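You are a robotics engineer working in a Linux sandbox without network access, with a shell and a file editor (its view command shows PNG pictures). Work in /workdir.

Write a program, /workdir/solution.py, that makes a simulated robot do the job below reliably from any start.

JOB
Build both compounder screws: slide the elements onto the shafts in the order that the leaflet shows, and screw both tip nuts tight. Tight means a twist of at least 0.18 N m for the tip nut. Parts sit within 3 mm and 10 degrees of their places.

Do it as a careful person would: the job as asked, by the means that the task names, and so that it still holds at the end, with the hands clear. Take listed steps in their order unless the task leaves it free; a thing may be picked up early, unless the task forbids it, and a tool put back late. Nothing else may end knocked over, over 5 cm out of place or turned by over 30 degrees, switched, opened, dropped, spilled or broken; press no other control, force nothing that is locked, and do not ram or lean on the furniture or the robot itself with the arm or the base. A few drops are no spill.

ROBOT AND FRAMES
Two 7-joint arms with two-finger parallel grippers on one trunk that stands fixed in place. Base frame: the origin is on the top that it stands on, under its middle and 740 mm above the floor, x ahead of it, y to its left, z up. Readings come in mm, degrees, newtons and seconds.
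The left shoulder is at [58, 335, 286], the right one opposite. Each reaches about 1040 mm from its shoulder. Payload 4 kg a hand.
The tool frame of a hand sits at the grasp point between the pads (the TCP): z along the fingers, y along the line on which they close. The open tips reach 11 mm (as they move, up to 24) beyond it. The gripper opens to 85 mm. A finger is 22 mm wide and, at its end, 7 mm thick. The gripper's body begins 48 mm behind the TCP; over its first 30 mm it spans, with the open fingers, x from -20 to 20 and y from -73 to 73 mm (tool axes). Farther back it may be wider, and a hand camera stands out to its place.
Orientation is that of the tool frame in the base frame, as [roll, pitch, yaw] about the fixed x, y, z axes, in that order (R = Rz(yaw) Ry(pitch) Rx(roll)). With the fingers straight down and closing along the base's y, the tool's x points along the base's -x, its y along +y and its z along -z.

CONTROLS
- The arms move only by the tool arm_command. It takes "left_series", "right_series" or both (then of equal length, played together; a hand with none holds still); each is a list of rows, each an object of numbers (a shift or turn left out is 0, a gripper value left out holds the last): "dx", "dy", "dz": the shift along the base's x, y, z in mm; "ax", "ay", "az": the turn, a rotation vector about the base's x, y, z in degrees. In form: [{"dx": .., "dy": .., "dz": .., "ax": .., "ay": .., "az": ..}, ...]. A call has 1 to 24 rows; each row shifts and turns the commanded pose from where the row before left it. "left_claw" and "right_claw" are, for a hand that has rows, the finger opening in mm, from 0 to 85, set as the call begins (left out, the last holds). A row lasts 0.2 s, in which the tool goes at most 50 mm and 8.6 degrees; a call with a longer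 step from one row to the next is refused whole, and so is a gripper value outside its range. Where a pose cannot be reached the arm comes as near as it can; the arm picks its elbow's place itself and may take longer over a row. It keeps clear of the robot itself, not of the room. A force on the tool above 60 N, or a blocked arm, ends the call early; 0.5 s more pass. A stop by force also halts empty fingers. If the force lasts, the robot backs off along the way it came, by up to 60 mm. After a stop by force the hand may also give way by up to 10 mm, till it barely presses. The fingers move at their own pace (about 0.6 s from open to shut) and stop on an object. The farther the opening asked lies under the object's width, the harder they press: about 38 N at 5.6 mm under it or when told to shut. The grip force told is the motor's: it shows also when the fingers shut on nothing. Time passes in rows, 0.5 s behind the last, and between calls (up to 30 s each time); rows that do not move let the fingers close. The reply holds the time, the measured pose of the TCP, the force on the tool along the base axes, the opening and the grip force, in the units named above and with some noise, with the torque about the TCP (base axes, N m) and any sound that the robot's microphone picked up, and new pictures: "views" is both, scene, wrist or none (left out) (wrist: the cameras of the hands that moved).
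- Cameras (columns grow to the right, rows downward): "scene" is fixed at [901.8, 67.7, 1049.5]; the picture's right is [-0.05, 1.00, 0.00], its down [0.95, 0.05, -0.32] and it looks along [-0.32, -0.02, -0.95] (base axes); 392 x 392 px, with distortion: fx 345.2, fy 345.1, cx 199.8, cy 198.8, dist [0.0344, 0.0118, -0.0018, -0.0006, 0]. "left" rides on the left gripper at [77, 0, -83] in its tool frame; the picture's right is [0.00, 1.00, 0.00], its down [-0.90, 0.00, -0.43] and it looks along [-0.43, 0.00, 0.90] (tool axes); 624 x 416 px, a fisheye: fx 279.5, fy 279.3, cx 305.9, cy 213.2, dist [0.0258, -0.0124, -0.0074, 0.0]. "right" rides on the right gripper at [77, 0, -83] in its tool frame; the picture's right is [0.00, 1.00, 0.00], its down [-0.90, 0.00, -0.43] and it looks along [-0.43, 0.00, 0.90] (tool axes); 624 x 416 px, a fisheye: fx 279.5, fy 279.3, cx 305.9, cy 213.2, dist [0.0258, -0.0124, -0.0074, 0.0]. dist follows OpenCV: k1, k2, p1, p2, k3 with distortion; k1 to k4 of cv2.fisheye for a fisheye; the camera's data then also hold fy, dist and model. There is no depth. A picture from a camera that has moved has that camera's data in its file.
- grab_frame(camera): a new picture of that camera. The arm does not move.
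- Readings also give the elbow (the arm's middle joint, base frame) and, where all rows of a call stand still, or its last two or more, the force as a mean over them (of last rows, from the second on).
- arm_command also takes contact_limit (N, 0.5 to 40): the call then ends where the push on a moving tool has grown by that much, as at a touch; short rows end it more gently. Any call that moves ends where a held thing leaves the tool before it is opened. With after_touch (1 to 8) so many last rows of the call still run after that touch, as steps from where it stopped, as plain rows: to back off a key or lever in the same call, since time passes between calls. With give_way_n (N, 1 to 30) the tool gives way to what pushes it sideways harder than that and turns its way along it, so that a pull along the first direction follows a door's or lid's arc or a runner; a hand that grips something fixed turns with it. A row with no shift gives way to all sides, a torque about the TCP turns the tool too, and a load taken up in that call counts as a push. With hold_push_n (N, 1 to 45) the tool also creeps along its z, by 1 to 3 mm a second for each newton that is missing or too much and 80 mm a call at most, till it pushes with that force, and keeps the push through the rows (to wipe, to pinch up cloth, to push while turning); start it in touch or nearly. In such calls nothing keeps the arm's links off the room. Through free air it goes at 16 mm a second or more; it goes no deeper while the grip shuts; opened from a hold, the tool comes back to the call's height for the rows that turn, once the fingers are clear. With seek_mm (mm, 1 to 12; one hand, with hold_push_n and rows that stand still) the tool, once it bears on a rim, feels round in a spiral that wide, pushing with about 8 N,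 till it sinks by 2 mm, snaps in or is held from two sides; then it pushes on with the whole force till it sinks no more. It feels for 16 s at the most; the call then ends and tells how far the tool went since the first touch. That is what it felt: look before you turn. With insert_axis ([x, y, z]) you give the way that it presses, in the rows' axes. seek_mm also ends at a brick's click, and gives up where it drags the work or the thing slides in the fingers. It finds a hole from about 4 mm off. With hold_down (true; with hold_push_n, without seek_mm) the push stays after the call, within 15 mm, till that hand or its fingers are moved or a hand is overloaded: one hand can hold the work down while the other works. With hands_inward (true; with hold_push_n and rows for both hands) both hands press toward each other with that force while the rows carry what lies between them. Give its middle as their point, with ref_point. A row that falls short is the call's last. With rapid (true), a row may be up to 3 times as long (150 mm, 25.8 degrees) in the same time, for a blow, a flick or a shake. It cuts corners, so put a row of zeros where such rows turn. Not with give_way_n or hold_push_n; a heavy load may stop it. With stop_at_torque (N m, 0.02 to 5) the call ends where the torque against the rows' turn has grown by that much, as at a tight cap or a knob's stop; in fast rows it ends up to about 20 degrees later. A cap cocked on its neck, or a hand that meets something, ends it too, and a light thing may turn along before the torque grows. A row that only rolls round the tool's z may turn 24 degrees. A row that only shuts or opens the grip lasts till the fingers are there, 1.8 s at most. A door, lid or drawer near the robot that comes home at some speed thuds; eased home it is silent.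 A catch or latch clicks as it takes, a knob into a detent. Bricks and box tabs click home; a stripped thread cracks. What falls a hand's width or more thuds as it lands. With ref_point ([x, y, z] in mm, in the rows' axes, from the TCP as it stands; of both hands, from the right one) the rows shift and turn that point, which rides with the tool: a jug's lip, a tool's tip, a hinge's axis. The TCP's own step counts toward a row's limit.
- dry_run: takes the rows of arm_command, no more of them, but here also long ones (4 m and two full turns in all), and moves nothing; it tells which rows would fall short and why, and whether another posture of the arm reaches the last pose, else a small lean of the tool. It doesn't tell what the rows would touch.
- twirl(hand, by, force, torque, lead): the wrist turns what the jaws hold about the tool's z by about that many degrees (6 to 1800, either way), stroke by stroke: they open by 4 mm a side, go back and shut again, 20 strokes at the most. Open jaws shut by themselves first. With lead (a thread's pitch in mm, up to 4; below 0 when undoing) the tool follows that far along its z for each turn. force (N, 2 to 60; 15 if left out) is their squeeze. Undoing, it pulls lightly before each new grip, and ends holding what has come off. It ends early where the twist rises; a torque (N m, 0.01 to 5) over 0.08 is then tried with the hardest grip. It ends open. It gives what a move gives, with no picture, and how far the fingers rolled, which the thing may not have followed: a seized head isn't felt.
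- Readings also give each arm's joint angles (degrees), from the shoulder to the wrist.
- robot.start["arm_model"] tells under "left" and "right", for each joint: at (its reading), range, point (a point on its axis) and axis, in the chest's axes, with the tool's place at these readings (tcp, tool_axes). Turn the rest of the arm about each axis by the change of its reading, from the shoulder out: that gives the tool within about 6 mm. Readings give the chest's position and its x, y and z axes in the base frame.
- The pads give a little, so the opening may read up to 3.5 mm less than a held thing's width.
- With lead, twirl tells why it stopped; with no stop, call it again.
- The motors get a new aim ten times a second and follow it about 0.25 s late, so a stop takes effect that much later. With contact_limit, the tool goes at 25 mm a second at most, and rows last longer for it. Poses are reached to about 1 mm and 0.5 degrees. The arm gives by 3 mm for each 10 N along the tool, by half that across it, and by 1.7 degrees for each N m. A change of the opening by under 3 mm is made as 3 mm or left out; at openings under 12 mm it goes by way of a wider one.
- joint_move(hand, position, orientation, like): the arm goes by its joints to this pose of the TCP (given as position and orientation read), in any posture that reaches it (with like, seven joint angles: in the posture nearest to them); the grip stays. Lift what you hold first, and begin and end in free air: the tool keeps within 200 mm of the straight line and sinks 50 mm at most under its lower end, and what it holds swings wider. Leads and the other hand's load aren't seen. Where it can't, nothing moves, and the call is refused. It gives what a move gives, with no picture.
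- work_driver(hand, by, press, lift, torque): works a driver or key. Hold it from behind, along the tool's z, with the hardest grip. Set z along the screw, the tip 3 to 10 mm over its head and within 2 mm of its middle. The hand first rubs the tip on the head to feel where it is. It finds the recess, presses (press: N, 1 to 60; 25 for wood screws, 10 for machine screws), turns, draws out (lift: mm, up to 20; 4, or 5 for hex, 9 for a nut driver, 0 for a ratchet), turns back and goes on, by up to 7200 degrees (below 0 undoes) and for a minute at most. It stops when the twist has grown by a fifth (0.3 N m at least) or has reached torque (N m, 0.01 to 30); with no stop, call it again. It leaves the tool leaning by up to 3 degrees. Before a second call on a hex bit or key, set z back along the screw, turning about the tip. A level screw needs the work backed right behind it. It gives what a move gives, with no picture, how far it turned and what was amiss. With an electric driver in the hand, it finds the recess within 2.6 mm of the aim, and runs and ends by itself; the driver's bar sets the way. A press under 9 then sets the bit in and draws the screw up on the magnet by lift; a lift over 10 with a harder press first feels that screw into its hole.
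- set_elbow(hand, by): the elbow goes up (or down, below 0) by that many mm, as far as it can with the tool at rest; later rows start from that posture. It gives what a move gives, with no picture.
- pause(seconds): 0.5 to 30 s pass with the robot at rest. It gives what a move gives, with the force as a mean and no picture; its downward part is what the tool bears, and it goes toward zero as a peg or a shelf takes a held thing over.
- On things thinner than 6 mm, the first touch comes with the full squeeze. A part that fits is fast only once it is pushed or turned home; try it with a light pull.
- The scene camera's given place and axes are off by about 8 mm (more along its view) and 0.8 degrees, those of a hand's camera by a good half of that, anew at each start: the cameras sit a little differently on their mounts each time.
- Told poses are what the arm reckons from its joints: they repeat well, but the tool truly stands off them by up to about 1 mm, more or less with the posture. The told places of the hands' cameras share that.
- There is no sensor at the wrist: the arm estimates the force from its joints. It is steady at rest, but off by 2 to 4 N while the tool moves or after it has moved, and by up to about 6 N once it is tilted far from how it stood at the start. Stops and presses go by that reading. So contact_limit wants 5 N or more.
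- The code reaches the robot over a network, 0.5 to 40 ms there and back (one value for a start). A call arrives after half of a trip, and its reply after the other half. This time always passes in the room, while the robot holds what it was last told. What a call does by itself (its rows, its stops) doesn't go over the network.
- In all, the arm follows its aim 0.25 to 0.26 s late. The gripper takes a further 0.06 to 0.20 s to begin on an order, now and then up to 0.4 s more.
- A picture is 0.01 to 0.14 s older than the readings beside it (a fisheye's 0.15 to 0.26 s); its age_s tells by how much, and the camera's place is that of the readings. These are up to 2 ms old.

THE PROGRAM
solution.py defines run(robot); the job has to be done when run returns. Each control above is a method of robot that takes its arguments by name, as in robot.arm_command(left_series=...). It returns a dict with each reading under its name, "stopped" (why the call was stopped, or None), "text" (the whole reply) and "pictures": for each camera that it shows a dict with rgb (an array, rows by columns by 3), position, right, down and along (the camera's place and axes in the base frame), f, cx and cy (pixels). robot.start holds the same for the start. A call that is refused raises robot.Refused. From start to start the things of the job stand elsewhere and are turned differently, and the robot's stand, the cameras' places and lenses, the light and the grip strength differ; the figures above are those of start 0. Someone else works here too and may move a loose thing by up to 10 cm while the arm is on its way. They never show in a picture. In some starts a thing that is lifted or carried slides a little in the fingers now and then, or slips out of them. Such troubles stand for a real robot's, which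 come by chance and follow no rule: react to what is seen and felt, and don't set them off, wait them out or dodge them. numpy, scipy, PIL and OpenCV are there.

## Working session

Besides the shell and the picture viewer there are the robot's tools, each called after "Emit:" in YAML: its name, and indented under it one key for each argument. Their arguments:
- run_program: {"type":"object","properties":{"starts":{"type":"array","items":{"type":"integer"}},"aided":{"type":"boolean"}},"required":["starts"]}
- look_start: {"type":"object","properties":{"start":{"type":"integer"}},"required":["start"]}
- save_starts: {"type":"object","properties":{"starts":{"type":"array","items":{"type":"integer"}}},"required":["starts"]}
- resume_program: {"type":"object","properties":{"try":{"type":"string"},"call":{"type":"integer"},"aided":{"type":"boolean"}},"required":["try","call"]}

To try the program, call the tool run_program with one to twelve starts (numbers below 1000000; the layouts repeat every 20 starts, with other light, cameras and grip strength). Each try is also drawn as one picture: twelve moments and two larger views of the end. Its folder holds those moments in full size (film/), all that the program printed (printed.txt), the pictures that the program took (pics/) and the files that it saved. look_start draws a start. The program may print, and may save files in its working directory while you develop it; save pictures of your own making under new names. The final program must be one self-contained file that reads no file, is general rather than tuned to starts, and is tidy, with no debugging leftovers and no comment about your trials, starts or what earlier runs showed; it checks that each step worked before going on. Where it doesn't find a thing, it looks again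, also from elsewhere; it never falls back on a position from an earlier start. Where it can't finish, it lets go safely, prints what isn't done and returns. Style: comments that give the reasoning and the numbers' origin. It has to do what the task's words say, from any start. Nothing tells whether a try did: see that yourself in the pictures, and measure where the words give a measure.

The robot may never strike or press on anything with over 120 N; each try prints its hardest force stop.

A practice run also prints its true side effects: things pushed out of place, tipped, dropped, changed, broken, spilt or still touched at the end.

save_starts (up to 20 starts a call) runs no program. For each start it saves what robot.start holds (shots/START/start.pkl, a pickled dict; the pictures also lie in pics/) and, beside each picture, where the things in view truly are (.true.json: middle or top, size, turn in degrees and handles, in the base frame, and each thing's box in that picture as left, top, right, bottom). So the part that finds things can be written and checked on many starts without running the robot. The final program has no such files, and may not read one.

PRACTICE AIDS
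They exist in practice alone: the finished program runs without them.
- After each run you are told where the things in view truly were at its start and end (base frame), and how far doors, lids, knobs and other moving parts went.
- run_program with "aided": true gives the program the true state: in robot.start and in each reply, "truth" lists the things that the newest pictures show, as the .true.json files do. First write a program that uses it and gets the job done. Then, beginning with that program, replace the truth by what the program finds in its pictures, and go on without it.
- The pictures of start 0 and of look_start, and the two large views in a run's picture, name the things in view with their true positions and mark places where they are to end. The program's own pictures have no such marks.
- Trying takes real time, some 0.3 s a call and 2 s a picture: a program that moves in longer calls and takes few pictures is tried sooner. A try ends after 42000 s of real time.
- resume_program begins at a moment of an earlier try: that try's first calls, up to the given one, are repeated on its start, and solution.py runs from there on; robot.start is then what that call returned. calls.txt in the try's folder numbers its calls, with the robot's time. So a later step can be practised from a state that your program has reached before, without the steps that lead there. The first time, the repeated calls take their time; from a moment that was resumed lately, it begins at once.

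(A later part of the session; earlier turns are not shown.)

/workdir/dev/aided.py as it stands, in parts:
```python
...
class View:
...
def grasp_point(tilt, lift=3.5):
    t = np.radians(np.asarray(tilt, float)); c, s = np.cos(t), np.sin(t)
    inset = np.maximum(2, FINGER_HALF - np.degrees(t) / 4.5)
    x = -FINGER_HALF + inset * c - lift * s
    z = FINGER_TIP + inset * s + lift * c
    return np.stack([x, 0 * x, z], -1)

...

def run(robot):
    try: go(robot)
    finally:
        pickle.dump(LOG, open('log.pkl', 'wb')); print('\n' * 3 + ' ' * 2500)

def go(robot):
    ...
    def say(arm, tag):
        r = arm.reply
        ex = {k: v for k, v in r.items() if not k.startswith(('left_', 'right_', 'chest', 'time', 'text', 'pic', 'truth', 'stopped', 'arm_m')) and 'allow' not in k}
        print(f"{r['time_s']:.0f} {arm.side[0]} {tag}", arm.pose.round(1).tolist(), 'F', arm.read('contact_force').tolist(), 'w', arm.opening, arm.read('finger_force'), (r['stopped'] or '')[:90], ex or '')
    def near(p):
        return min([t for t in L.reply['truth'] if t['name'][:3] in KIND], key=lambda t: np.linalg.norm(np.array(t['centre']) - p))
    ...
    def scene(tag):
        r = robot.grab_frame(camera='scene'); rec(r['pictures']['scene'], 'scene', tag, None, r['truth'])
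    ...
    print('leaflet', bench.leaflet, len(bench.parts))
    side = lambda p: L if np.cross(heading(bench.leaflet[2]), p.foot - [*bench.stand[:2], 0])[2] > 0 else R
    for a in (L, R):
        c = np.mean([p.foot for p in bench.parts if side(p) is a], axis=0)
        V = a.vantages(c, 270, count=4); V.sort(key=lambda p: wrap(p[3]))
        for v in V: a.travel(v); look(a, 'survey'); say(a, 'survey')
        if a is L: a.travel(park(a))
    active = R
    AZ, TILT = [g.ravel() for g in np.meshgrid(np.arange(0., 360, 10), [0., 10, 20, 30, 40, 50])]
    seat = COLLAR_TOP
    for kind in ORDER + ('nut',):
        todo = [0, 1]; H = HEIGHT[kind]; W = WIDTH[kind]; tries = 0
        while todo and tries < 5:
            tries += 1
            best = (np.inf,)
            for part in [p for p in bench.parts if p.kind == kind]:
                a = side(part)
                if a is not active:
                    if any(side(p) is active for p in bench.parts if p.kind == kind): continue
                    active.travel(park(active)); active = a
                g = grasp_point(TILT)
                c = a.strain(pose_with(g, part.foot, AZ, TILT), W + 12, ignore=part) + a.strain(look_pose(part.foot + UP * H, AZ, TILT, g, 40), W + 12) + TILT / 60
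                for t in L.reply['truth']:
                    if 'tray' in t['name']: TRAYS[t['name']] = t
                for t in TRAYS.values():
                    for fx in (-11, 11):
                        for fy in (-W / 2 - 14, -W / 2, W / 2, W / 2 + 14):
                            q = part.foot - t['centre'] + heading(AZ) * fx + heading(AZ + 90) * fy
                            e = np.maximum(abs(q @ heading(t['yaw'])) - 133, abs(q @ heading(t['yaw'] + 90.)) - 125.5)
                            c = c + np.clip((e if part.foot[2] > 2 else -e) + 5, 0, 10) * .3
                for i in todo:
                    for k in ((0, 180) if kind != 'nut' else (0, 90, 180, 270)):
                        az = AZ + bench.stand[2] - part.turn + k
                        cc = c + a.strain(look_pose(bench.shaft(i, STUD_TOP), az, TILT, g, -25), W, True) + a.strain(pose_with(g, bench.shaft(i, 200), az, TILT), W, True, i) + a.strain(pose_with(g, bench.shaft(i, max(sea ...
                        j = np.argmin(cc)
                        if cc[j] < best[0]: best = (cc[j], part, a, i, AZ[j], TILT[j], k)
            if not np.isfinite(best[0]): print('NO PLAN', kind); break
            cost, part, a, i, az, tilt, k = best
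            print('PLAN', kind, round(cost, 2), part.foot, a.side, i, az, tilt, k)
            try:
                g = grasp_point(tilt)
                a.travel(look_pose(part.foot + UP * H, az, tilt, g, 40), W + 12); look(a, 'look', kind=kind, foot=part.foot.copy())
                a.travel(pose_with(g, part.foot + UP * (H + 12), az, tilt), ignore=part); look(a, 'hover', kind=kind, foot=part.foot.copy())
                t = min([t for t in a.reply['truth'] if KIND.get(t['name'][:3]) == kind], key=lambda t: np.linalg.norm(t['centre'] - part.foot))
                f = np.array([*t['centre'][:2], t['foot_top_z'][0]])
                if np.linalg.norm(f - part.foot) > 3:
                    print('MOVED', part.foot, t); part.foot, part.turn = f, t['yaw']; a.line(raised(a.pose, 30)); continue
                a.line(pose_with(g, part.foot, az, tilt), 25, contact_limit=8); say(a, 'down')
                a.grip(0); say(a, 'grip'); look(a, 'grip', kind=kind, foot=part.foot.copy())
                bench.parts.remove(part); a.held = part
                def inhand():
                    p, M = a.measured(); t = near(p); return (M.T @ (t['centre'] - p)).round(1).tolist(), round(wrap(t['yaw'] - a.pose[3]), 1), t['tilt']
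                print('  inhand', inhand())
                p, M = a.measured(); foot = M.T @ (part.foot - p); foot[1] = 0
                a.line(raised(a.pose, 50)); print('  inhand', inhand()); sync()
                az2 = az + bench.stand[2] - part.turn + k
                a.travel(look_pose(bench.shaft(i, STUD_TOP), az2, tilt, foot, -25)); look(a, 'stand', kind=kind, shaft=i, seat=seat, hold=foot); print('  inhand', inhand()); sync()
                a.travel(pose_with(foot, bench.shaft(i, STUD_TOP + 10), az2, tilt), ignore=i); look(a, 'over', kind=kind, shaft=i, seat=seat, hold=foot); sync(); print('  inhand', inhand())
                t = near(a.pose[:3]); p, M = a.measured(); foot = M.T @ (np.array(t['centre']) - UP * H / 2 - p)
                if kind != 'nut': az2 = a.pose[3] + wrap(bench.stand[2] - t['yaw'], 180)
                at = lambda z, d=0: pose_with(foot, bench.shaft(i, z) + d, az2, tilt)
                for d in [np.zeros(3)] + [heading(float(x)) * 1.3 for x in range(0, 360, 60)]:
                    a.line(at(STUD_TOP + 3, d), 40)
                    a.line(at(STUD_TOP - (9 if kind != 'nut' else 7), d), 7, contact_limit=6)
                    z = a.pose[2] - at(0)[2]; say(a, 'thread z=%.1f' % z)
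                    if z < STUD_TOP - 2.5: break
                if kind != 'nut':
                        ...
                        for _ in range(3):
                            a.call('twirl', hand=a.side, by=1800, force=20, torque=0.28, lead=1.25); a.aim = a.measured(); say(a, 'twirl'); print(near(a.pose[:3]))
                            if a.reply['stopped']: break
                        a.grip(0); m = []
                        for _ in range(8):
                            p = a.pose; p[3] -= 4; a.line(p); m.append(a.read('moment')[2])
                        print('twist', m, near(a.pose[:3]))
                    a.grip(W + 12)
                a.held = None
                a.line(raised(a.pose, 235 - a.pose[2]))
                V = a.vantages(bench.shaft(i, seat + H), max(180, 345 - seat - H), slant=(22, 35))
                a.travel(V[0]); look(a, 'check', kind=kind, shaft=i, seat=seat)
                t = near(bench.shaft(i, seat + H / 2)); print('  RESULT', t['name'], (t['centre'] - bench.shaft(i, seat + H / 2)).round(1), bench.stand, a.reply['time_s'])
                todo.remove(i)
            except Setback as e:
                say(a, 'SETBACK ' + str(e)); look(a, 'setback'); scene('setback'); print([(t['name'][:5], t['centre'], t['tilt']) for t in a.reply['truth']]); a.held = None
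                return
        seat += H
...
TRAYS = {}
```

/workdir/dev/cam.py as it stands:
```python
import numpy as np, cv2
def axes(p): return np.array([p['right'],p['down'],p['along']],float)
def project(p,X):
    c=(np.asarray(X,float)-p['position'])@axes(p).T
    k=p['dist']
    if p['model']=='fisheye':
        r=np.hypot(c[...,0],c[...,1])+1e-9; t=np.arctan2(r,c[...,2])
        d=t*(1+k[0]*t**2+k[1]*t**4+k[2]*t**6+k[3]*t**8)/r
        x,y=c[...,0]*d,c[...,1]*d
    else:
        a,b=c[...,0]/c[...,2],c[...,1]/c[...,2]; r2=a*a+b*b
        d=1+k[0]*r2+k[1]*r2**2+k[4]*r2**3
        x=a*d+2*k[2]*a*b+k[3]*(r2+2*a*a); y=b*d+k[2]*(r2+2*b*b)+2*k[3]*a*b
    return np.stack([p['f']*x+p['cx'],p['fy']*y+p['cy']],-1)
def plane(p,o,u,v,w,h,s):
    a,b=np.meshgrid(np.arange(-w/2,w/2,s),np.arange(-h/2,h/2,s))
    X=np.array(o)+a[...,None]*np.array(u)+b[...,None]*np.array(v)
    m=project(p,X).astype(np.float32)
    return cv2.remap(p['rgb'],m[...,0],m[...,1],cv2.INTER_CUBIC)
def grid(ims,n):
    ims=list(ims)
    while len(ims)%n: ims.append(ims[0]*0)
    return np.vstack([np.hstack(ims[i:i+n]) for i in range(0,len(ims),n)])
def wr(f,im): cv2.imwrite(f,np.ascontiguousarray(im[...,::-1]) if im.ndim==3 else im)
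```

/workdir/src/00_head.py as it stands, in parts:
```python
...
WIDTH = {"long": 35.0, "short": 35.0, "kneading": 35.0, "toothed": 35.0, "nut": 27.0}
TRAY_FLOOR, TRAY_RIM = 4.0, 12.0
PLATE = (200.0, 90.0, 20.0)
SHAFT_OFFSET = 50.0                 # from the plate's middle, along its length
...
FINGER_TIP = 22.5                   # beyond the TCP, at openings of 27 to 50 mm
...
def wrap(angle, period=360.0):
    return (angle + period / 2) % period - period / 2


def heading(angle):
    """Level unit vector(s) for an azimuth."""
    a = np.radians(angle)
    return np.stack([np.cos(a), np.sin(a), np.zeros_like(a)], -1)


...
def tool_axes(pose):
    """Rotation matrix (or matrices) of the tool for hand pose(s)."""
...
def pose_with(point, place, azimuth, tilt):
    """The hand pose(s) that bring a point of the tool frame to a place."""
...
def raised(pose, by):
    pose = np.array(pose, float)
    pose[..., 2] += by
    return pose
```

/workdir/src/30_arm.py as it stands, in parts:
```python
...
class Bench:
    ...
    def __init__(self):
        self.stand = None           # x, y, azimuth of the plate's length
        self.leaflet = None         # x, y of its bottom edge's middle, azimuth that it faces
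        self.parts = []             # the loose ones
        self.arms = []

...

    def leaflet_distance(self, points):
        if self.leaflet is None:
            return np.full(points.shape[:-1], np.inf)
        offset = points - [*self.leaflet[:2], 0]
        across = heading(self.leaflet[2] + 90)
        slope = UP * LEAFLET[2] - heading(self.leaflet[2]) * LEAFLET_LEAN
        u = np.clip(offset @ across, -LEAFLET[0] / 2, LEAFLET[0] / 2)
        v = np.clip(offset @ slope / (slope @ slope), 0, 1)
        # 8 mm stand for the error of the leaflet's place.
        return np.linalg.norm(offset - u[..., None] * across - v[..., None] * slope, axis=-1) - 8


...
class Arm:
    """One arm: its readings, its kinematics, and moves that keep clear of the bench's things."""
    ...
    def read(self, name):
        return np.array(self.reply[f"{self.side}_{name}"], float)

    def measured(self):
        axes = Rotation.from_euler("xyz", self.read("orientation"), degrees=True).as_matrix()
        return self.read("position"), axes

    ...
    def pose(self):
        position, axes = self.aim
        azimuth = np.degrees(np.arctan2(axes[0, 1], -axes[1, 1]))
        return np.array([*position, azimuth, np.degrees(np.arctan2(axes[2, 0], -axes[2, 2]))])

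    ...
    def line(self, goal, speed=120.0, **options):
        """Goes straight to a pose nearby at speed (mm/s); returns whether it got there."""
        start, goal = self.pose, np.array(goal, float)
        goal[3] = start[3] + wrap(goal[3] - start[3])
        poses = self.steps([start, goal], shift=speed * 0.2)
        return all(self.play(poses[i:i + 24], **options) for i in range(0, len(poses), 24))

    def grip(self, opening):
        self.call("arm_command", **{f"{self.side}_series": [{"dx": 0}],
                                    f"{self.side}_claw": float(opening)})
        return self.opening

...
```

Emit:
run_program:
  starts: [25]
  aided: true

```text
start 25: the program ran to its end; ended at 401 s after 264 calls; force stops 0; side effects: cs tray r is still touched; picture: runs/009_start25/film.png
truly, at the start (base frame, mm): screw shaft stand middle [443.0, -230.0, 88.0], turned 133.0 degrees; long conveying element middle [609.0, -378.0, 19.0], turned -164.0 degrees; long conveying element middle [370.0, -104.0, 15.0], turned -107.0 degrees; short conveying element middle [759.0, -289.0, 13.0], turned 146.0 degrees; short conveying element middle [811.0, -387.0, 13.0], turned -78.0 degrees; kneading block middle [723.0, -384.0, 17.0], turned 170.0 degrees; kneading block middle [125.0, 28.0, 13.0], turned -117.0 degrees; long conveying element middle [683.0, -431.0, 19.0], turned 121.0 degrees; long conveying element middle [253.0, 48.0, 19.0], turned -12.0 degrees; toothed mixing element middle [373.0, 134.0, 12.0], turned -168.0 degrees; toothed mixing element middle [295.0, 274.0, 8.0], turned -131.0 degrees; short conveying element middle [342.0, 35.0, 13.0], turned -119.0 degrees; short conveying element middle [640.0,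 -313.0, 13.0], turned -5.0 degrees; tip nut middle [407.0, 62.0, 18.0], turned -53.0 degrees; tip nut middle [735.0, -487.0, 18.0], turned -63.0 degrees; compounder screw leaflet middle [343.0, -333.0, 133.0], turned 132.0 degrees
truly, at the end (base frame, mm): screw shaft stand middle [442.0, -230.0, 88.0], turned 133.0 degrees; long conveying element middle [409.0, -193.0, 43.0], turned -51.0 degrees; long conveying element middle [409.0, -193.0, 116.0], turned -46.0 degrees; short conveying element middle [408.0, -193.0, 67.0], turned 135.0 degrees; short conveying element middle [811.0, -387.0, 13.0], turned -78.0 degrees; kneading block middle [476.0, -267.0, 89.0], turned -46.0 degrees; kneading block middle [409.0, -193.0, 89.0], turned 133.0 degrees; long conveying element middle [476.0, -267.0, 43.0], turned -46.0 degrees; long conveying element middle [477.0, -268.0, 194.0], turned -47.0 degrees; toothed mixing element middle [108.0, 197.0, 21.0], turned -27.0 degrees; toothed mixing element middle [409.0, -193.0, 139.0], turned -46.0 degrees; short conveying element middle [156.0, 160.0, 22.0], turned -102.0 degrees; short conveying element middle [476.0, -267.0, 67.0], turned 132.0 degrees; tip nut middle [136.0, 183.0, 24.0], turned 16.0 degrees; tip nut middle [735.0, -487.0, 18.0], turned -63.0 degrees; compounder screw leaflet middle [343.0, -333.0, 133.0], turned 132.0 degrees
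```

```bash
cd /workdir; d=$(ls -d runs/* | tail -1); echo $d; cut -c1-220 $d/printed.txt | sed 's/\.0,/,/g; s/ *$//; s/the force on the tool changed.*/CONTACT/' | grep -v -e ' grip ' -e ' open ' | awk '/inhand/{printf "%s", substr($0,9); next}{print}'
```

```text
runs/009_start25
leaflet [ 414.34190325 -268.76346179   42.        ] 14
19 l survey [353.5, 90.7, 177.6, -81.8, 0.2] F [0.9, 1.9, 2.4] w 85.1 0.0
23 l survey [350.8, 54.7, 163.5, 32.7, 3.5] F [-0.6, 1.5, 2.1] w 85.1 0.1
26 l survey [356.4, 97.3, 160.4, 88.7, 3.2] F [-1.5, 1.2, 1.1] w 85.1 0.0
36 l survey [335.8, -11.8, 174.2, 178.1, 1.2] F [0, 1, 2.4] w 85.1 0.0
48 r survey [684.9, -312.1, 183.2, -117.1, 1.1] F [-0.4, 0.5, -0.4] w 85.1 0.1
51 r survey [637.1, -431.8, 172.7, -30.5, 2.7] F [-1, 1.3, 0.6] w 85.1 0.1
57 r survey [644.4, -505.2, 165.1, 62.8, 11.0] F [-1.1, 0.1, 0.1] w 85.1 0.0
60 r survey [675.3, -419.4, 173.9, 130, 3.5] F [-1.9, -0.7, 1.1] w 85.1 0.1
PLAN long 0.34 [ 683. -431.    4.] right 0 70.0 0.0 180
67 r down [683, -431, 30, 70, 0.0] F [-1.7, 1.1, -1.1] w 47.1 0.0
 ([0, 0.2, 11.3], np.float64(51.0), 0) ([0.2, 0.9, 10.7], np.float64(51.0), 0) ([-0.9, -0.1, 11.0], np.float64(52.0), 0) ([-0.6, -0.3, 11.0], np.float64(51.9), 0)81 r thread z=168.0 [476.7, -267.2, 194, -98.9, 0.0] F [-2.8, 0.9, -3.1] w 34.4 40.7
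85 r slide z=108.0 [476.6, -267.2, 134, -98.9, 0.0] F [-4.4, 3.4, 0.3] w 34.4 40.4
  RESULT long conveying element [-1.1 -0.4  0. ] [ 443. -230.  133.] 90.0
PLAN long 0.57 [ 609. -378.    4.] right 1 250.0 0.0 180
98 r down [609, -378.1, 29.9, -110, -0.0] F [-0.7, 1, -0.8] w 46.7 0.0
 ([-0.3, -0.4, 11.3], np.float64(-54.0), 0) ([-0.2, 0.1, 10.7], np.float64(-54.0), 0) ([-0.3, 0, 11.1], np.float64(-54.0), 0) ([0.5, 0.2, 11.2], np.float64(-54.0), 0)111 r thread z=168.0 [407.3, -193.3, 194.2, 6.9, -0.0] F [-1.5, 1, -0.7] w 34.4 40.6
115 r slide z=107.8 [407.5, -193.3, 134, 6.9, 0.0] F [0, -1.6, -1.0] w 34.4 40.4
  RESULT long conveying element [1.1 0.4 0. ] [ 442. -230.  133.] 120.2
PLAN short 0.34 [ 640. -313.    4.] right 0 310.0 0.0 0
127 r down [640, -313, 30, -50, -0.0] F [-0.6, 2.8, -3.0] w 47.7 0.1
 ([0.6, -1, 17.0], np.float64(45.0), 0) ([0.4, -0.1, 16.6], np.float64(45.0), 0) ([0.9, 0.7, 16.6], np.float64(45.2), 0) ([1, -0.1, 16.9], np.float64(46.0), 0)142 r thread z=168.1 [476.1, -267.6, 194, 87.1, -0.0] F [-1.2, -0.3, -1.8] w 34.8 40.0
145 r slide z=108.1 [476, -267.6, 134, 87.1, -0.0] F [-2.5, -0.1, -0.2] w 34.8 40.6
  RESULT short conveying element [-0.1 -0.4  0. ] [ 442. -230.  133.] 150.4
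PLAN short 0.71 [ 759. -289.    4.] right 1 310.0 10.0 0
159 r down [757.7, -287.5, 31.5, -50, 10.0] F [-2.7, -2, 0.3] w 46.7 0.0
 ([-0.8, -0.2, 18.6], np.float64(-164.0), 0) ([-0.9, -0, 18.3], np.float64(-164.0), 0) ([-0.9, 0.2, 18.8], np.float64(-164.0), 0) ([-0.7, -0.6, 19.0], np.float64(-164.0), 0)172 r thread z=168.1 [406.2, -191.4, 195.9, -62.9, 10.0] F [-0.1, -0.5, -2.6] w 34.4 40.7
175 r slide z=105.8 [406.4, -191.4, 133.6, -62.9, 10.1] F [4.9, -1.2, -1.2] w 34.4 40.6
  RESULT short conveying element [0.1 0.4 0. ] [ 442. -230.  133.] 182.1
PLAN kneading 24.29 [ 723. -384.    4.] right 0 310.0 0.0 180
190 r down [723, -384, 30, -50, 0.0] F [-1.4, 0.2, -0.5] w 47.1 0.0
 ([-0.2, -0.4, 14.4], np.float64(-140.0), 1) ([0, -0.5, 14.4], np.float64(-140.0), 1) ([0.8, 0.2, 15.0], np.float64(-140.0), 0) ([0.9, 0.5, 14.7], np.float64(-140.0), 0)202 r thread z=168.2 [475.6, -267.5, 195.4, 93, 0.0] F [-1, 0, -2.9] w 34.4 40.7
206 r slide z=107.2 [475.6, -267.4, 134.4, 93, 0.0] F [1.9, -0.5, 0.7] w 34.4 40.5
  RESULT kneading block [-0.1 -0.4  0.5] [ 442. -230.  133.] 211.0
PLAN kneading 8.93 [125.  28.   0.] left 1 140.0 10.0 0
229 l down [126.3, 26.8, 27.8, 140, 10.0] F [1.1, 0.7, 3.5] w 47.7 0.7
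 ([-1.5, -1.7, 16.2], np.float64(101.0), 0) ([-1.2, -1.1, 17.5], np.float64(102.1), 6) ([-0.8, 0.1, 26.8], np.float64(98.9), 32) ([-1.9, -0.4, 27.3], np.float64(99.0), 23)250 l thread z=178.0 [405.6, -195.6, 217.7, 34, 9.9] F [0, 1.1, 2.7] w 34.4 40.5 stopped in row 5 (left hand): CONTACT
253 l thread z=178.3 [406.6, -195.8, 218, 34, 10.1] F [-1.2, 1.3, 1.9] w 34.4 40.9 stopped in row 6 (left hand): CONTACT
255 l thread z=178.8 [407.3, -194, 218.5, 34, 9.8] F [-2.2, 1, 3.3] w 34.4 40.4 stopped in row 4 (left hand): CONTACT
257 l thread z=177.7 [404.8, -194.7, 217.4, 34, 10.1] F [0.2, 0.4, 2.9] w 34.4 41.0 stopped in row 6 (left hand): CONTACT
260 l thread z=168.0 [404.4, -195.3, 207.7, 34, 10.0] F [-2, -1.7, 1.0] w 34.4 40.9
262 l slide z=163.3 [405.1, -194.6, 203, 34.1, 10.2] F [0.3, 0.1, 2.2] w 34.4 40.3 stopped in row 4 (left hand): CONTACT
263 l slide z=161.7 [405.5, -193.4, 201.4, 34.2, 10.0] F [1.3, 1.7, 2.3] w 34.0 40.9 stopped in row 4 (left hand): CONTACT
265 l slide z=154.8 [407.1, -193.8, 194.5, 34.3, 10.1] F [1.7, 1.3, 2.5] w 34.0 41.1 stopped in row 6 (left hand): CONTACT
  RESULT short conveying element [  0.1   0.4 -21.5] [ 442. -230.  133.] 270.2
PLAN long 1.68 [ 370. -104.    0.] left 1 250.0 10.0 180
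280 l down [370.7, -102.2, 27.5, -110, 10.0] F [-0.9, 0, 3.3] w 47.7 0.1
 ([0.3, 0.3, 12.5], np.float64(4.0), 0) ([0.3, 0.1, 12.4], np.float64(4.0), 0) ([1, -0.5, 12.4], np.float64(3.0), 0) ([0.4, 0.2, 12.7], np.float64(3.9), 0)291 l thread z=168.0 [406.3, -191.2, 195.4, -50.9, 10.0] F [-1.6, 1.3, 0.7] w 34.8 41.0
295 l slide z=106.0 [406.4, -191.2, 133.4, -50.9, 9.9] F [1.1, -0.3, 0.4] w 34.8 40.4
  RESULT long conveying element [1.1 0.4 0. ] [ 442. -230.  133.] 300.4
PLAN long 25.78 [253.  48.   4.] left 0 190.0 10.0 0
MOVED [253.  48.   4.] {'name': 'long conveying element', 'centre': [405, 65, 17.0], 'size': [35, 35, 30.0], 'yaw': -101, 'tilt': 90, 'foot_top_z': [-4, 39.0]}
PLAN long 2.61 [405.  65.  -4.] left 0 230.0 10.0 180
316 l down [406.1, 66.5, 23.6, -130, 10.0] F [-0.8, -0.6, 2.0] w 46.7 0.1
 ([-0.6, 0.3, 8.2], np.float64(0.0), 90) ([-0.2, 0.3, 8.6], np.float64(0.0), 90) ([0.1, 0.3, 7.8], np.float64(0.0), 90) ([-0.5, -0.6, 7.8], np.float64(0.0), 90)327 l thread z=178.9 [475.2, -266.4, 201.7, -47, 10.2] F [1.1, -0.4, 2.9] w 30.0 40.5 stopped in row 7 (left hand): CONTACT
330 l thread z=179.0 [475.6, -266.6, 201.8, -47, 9.6] F [-1.2, 1, 3.3] w 30.0 39.2 stopped in row 6 (left hand): CONTACT
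332 l thread z=178.8 [476, -265.1, 201.6, -47, 10.3] F [-1.1, -0.3, 2.9] w 30.0 39.3 stopped in row 4 (left hand): CONTACT
334 l thread z=178.9 [474.8, -265, 201.7, -47, 9.8] F [-0.9, 0.1, 2.0] w 30.0 40.2 stopped in row 5 (left hand): CONTACT
337 l thread z=178.8 [473.7, -266.4, 201.6, -47, 10.2] F [-2.3, 0.2, 2.4] w 30.0 39.9 stopped in row 6 (left hand): CONTACT
339 l thread z=178.7 [474.5, -268.1, 201.5, -47, 9.7] F [-1.3, 1.2, 2.6] w 30.0 40.2 stopped in row 7 (left hand): CONTACT
342 l thread z=178.7 [475.7, -267.4, 201.5, -47, 10.1] F [-2.4, 0.1, 0.0] w 30.0 39.7 stopped in row 7 (left hand): CONTACT
343 l slide z=178.7 [475.9, -267.5, 201.5, -47, 10.1] F [-0.8, 0.3, 2.3] w 30.0 40.5 stopped in row 4 (left hand): CONTACT
345 l slide z=178.7 [475.9, -267.5, 201.5, -47, 10.1] F [-0.6, 1.3, 2.7] w 30.0 40.2 stopped in row 4 (left hand): CONTACT
346 l slide z=178.7 [476, -267.5, 201.5, -47, 10.1] F [-2.3, -0.1, 1.4] w 30.0 40.0 stopped in row 4 (left hand): CONTACT
  RESULT kneading block [ -0.1  -0.4 -27. ] [ 442. -230.  133.] 352.3
PLAN toothed 1.63 [295. 274.   0.] left 1 220.0 10.0 180
361 l down [296.3, 275.3, 27.6, -140, 10.0] F [0.3, 0.1, 1.8] w 47.7 0.1
 ([-1.8, 0.3, 19.9], np.float64(10.0), 0) ([-1.9, 0.5, 20.5], np.float64(10.0), 0) ([-1.6, -0.6, 20.2], np.float64(10.0), 0) ([-1.5, 0.1, 20.3], np.float64(10.0), 0)373 l thread z=168.1 [406.8, -191.5, 196.4, -57, 10.0] F [-1.3, 1, 0.1] w 34.4 39.9
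376 l slide z=132.2 [406.9, -191.5, 160.5, -57, 10.1] F [2.9, -1, 2.3] w 34.4 40.5
  RESULT toothed mixing element [1.1 0.4 0. ] [ 442. -230.  133.] 380.0
PLAN toothed 49.78 [373. 134.   4.] left 0 210.0 10.0 180
MOVED [373. 134.   4.] {'name': 'toothed mixing element', 'centre': [108, 196, 21.0], 'size': [35, 35, 16.0], 'yaw': -27, 'tilt': 34, 'foot_top_z': [3, 39.0]}
NO PLAN toothed
PLAN short 48.62 [342.  35.   4.] left 1 200.0 10.0 180
MOVED [342.  35.   4.] {'name': 'short conveying element', 'centre': [156, 160, 22.0], 'size': [35, 35, 18.0], 'yaw': -101, 'tilt': 34, 'foot_top_z': [2, 42.0]}
NO PLAN short
PLAN nut 48.57 [407.  62.   4.] left 1 210.0 10.0 270
MOVED [407.  62.   4.] {'name': 'tip nut', 'centre': [136, 183, 24.0], 'size': [27, 27, 27.0], 'yaw': 16, 'tilt': 34, 'foot_top_z': [2, 45.0]}
NO PLAN nut
401 l end [449.9, 539.9, 349.8, 30, 0.0] F [-0.5, -0.6, 1.8] w 39.1 0.0
```

```bash
cd /workdir; python3 - <<'E'
import sys; sys.path.insert(0,'dev')
from cam import *
import pickle
L=pickle.load(open('runs/009_start25/log.pkl','rb'))
I=[i for i,p in enumerate(L) if p.get('kind')=='kneading' and p['cam']=='left']
wr('v/a.png',grid([L[i]['rgb'] for i in I[:6]],3))
for i in I: print(L[i]['tag'],[(t['name'],t['centre'],t['yaw'],t['tilt']) for t in L[i]['truth'] if 'tray' in t['name']])
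E
```

```text
look [('second element tray', [283.0, 78.0, 6.0], 135.0, 0)]
hover [('second element tray', [283.0, 78.0, 6.0], 135.0, 0)]
grip [('second element tray', [277.0, 81.0, 6.0], 138.0, 0)]
stand []
over []
on []
check []
```

View /workdir/v/a.png

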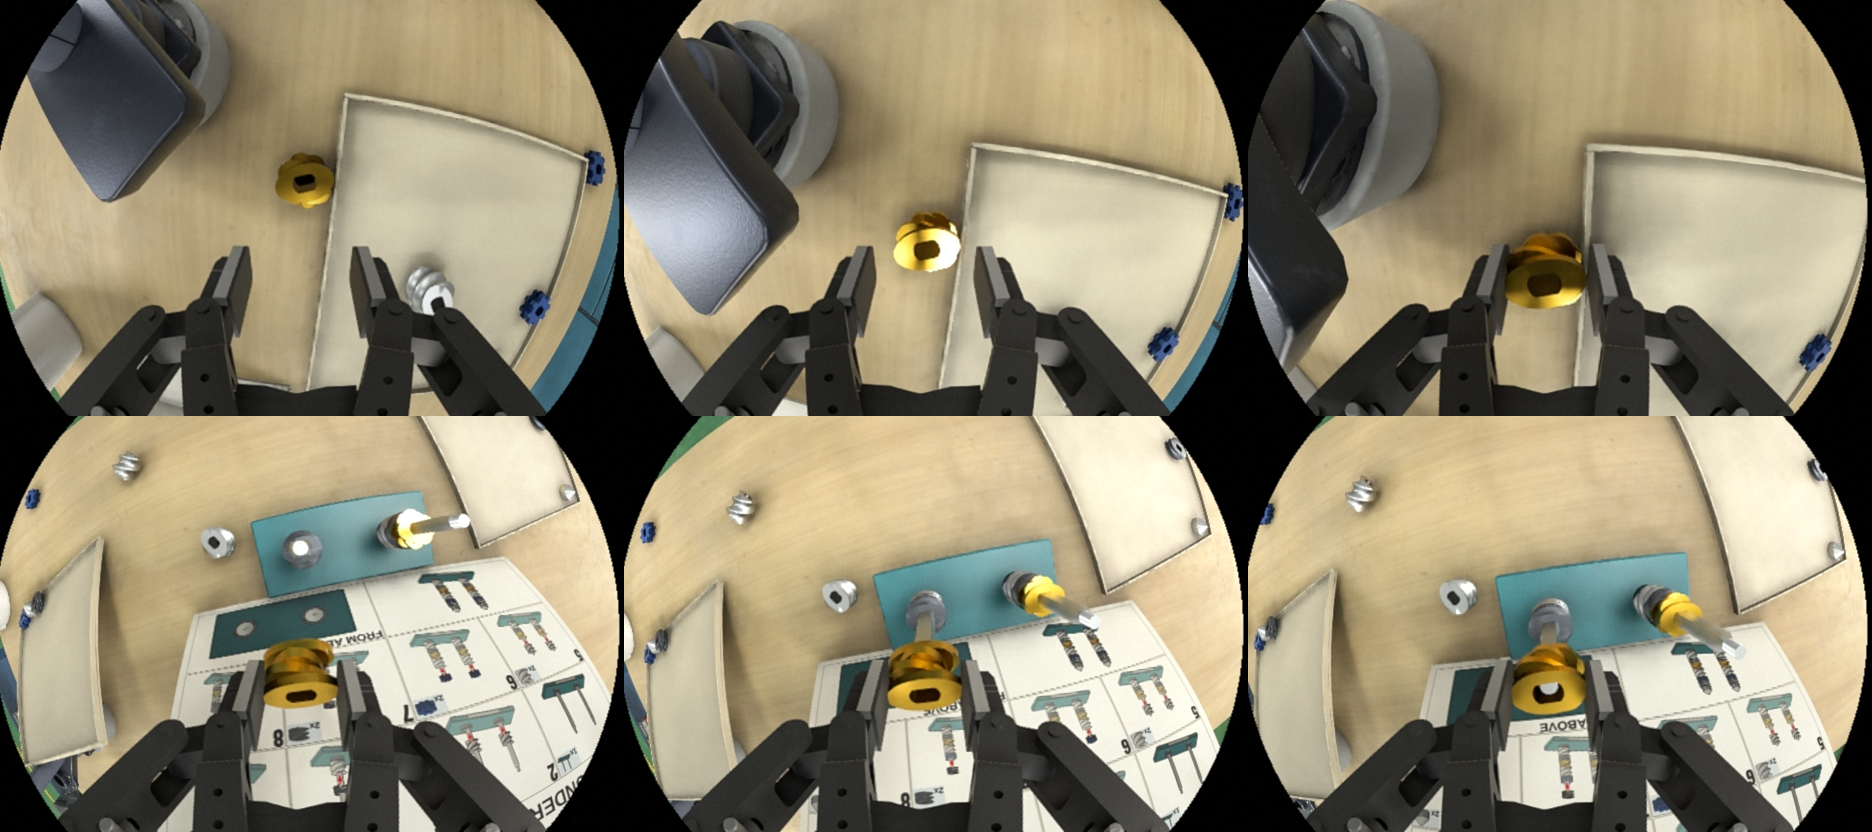

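```bash
cd /workdir; grep ' l grip' runs/009_start25/printed.txt | head -1
python3 - <<'E'
s=open('src/00_head.py').read()
s=s.replace("TRAY_FLOOR, TRAY_RIM = 4.0, 12.0\n","TRAY = (270.0, 255.0, 12.0)\nTRAY_FLOOR, TRAY_WALL = 4.0, 3.0\n")
open('src/00_head.py','w').write(s)
s=open('src/30_arm.py').read()
s=s.replace("        self.parts = []             # the loose ones\n","        self.trays = []             # x, y, azimuth of the length\n        self.parts = []             # the loose ones\n")
s=s.replace("    def leaflet_distance(self","""    def beyond_rim(self, points):
        \"\"\"How far points lie outside the middle of the nearest tray's rim; below 0 inside.\"\"\"
        beyond = np.full(points.shape[:-1], np.inf)
        for x, y, turn in self.trays:
            offset = abs((points - [x, y, 0]) @ heading(np.array([turn, turn + 90])).T)
            beyond = np.minimum(beyond, (offset - (np.array(TRAY[:2]) - TRAY_WALL) / 2).max(-1))
        return beyond

    def rim_distance(self, points):
        return np.hypot(np.maximum(abs(self.beyond_rim(points)) - TRAY_WALL / 2, 0),
                        np.maximum(points[..., 2] - TRAY[2], 0))

    def leaflet_distance(self""")
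open('src/30_arm.py','w').write(s)
s=open('dev/aided.py').read()
a=s.index("                for t in TRAYS.values():"); b=s.index("                for i in todo:")
s=s[:a]+"""                bench.trays = [(*t['centre'][:2], t['yaw']) for t in TRAYS.values()]
                P = np.array([(x, sg * y, FINGER_TIP - z) for x, z in ((-11, 12), (-11, 6), (-11, 0), (-5.5, 0), (0, 0), (5.5, 0), (11, 0)) for sg in (-1, 1) for y in np.linspace(W / 2, W / 2 + 14, 6)])
                G = pose_with(g, part.foot, AZ, TILT)
                d = bench.rim_distance(G[:, None, :3] + np.einsum('nij,kj->nki', tool_axes(G), P)).min(1)
                c = c + np.where(d > 1.5, np.exp(-d / 2), np.inf) + 6 * np.exp(-(min(H, 30 if kind != 'nut' else 14) - lift) / 4)
"""+s[b:]
s=s.replace("AZ, TILT = [g.ravel() for g in np.meshgrid(np.arange(0., 360, 10), [0., 10, 20, 30, 40, 50])]","AZ, TILT, HI = [g.ravel() for g in np.meshgrid(np.arange(0., 360, 10), [0., 10, 20, 30, 40, 50], [0, 1])]")
s=s.replace("                g = grasp_point(TILT)\n","                lift = np.where(HI, 14.5 - part.foot[2], 3.5); g = grasp_point(TILT, lift)\n")
s=s.replace("TILT[j], k)","TILT[j], k, g[j])").replace("az, tilt, k = best","az, tilt, k, g = best").replace("                g = grasp_point(tilt)\n","")
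s=s.replace("                bench.parts.remove(part); a.held = part\n","                if abs(a.opening - W + .4) > 1.2: a.grip(W + 12); a.line(raised(a.pose, 70)); continue\n                bench.parts.remove(part); a.held = part\n")
s=s.replace("                t = near(a.pose[:3]); p, M = a.measured(); foot","                if a.opening < W - 3:\n                    say(a, 'LOST'); scene('lost'); print([(t['name'][:5], t['centre'], t['tilt']) for t in a.reply['truth'] if KIND.get(t['name'][:3]) == kind]); a.held = None; a.grip(50); a.line(raised(a.pose, 30)); todo.remove(i); continue\n                t = near(a.pose[:3]); p, M = a.measured(); foot")
s=s.replace("round(wrap(t['yaw'] - a.pose[3]), 1)","round(float(wrap(t['yaw'] - a.pose[3])))")
s=s.replace("def run(robot):\n","""_call = Arm.call
def call(self, control, **k):
    r = _call(self, control, **k)
    ex = {k: v for k, v in r.items() if not k.startswith(('left_', 'right_', 'chest', 'time', 'text', 'pic', 'truth', 'stopped', 'arm_m', 'hardest')) and 'allow' not in k and (control != 'set_elbow' or 'reach' not in k)}
    if ex or (r['stopped'] and 'as was asked' not in r['stopped']): print('NOTE', r['time_s'], control, r['stopped'], ex)
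    return r
Arm.call = call
def run(robot):
""")
s=s.replace("a.held = None\n                return","a.held = None\n                a.grip(50); todo.remove(i)")
open('dev/aided.py','w').write(s)
E
cat src/00_head.py src/30_arm.py dev/aided.py > solution.py
```

```text
234 l grip [126.3, 26.8, 27.8, 140.0, 10.0] F [-1.6, -1.6, 4.3] w 37.2 40.6  
```

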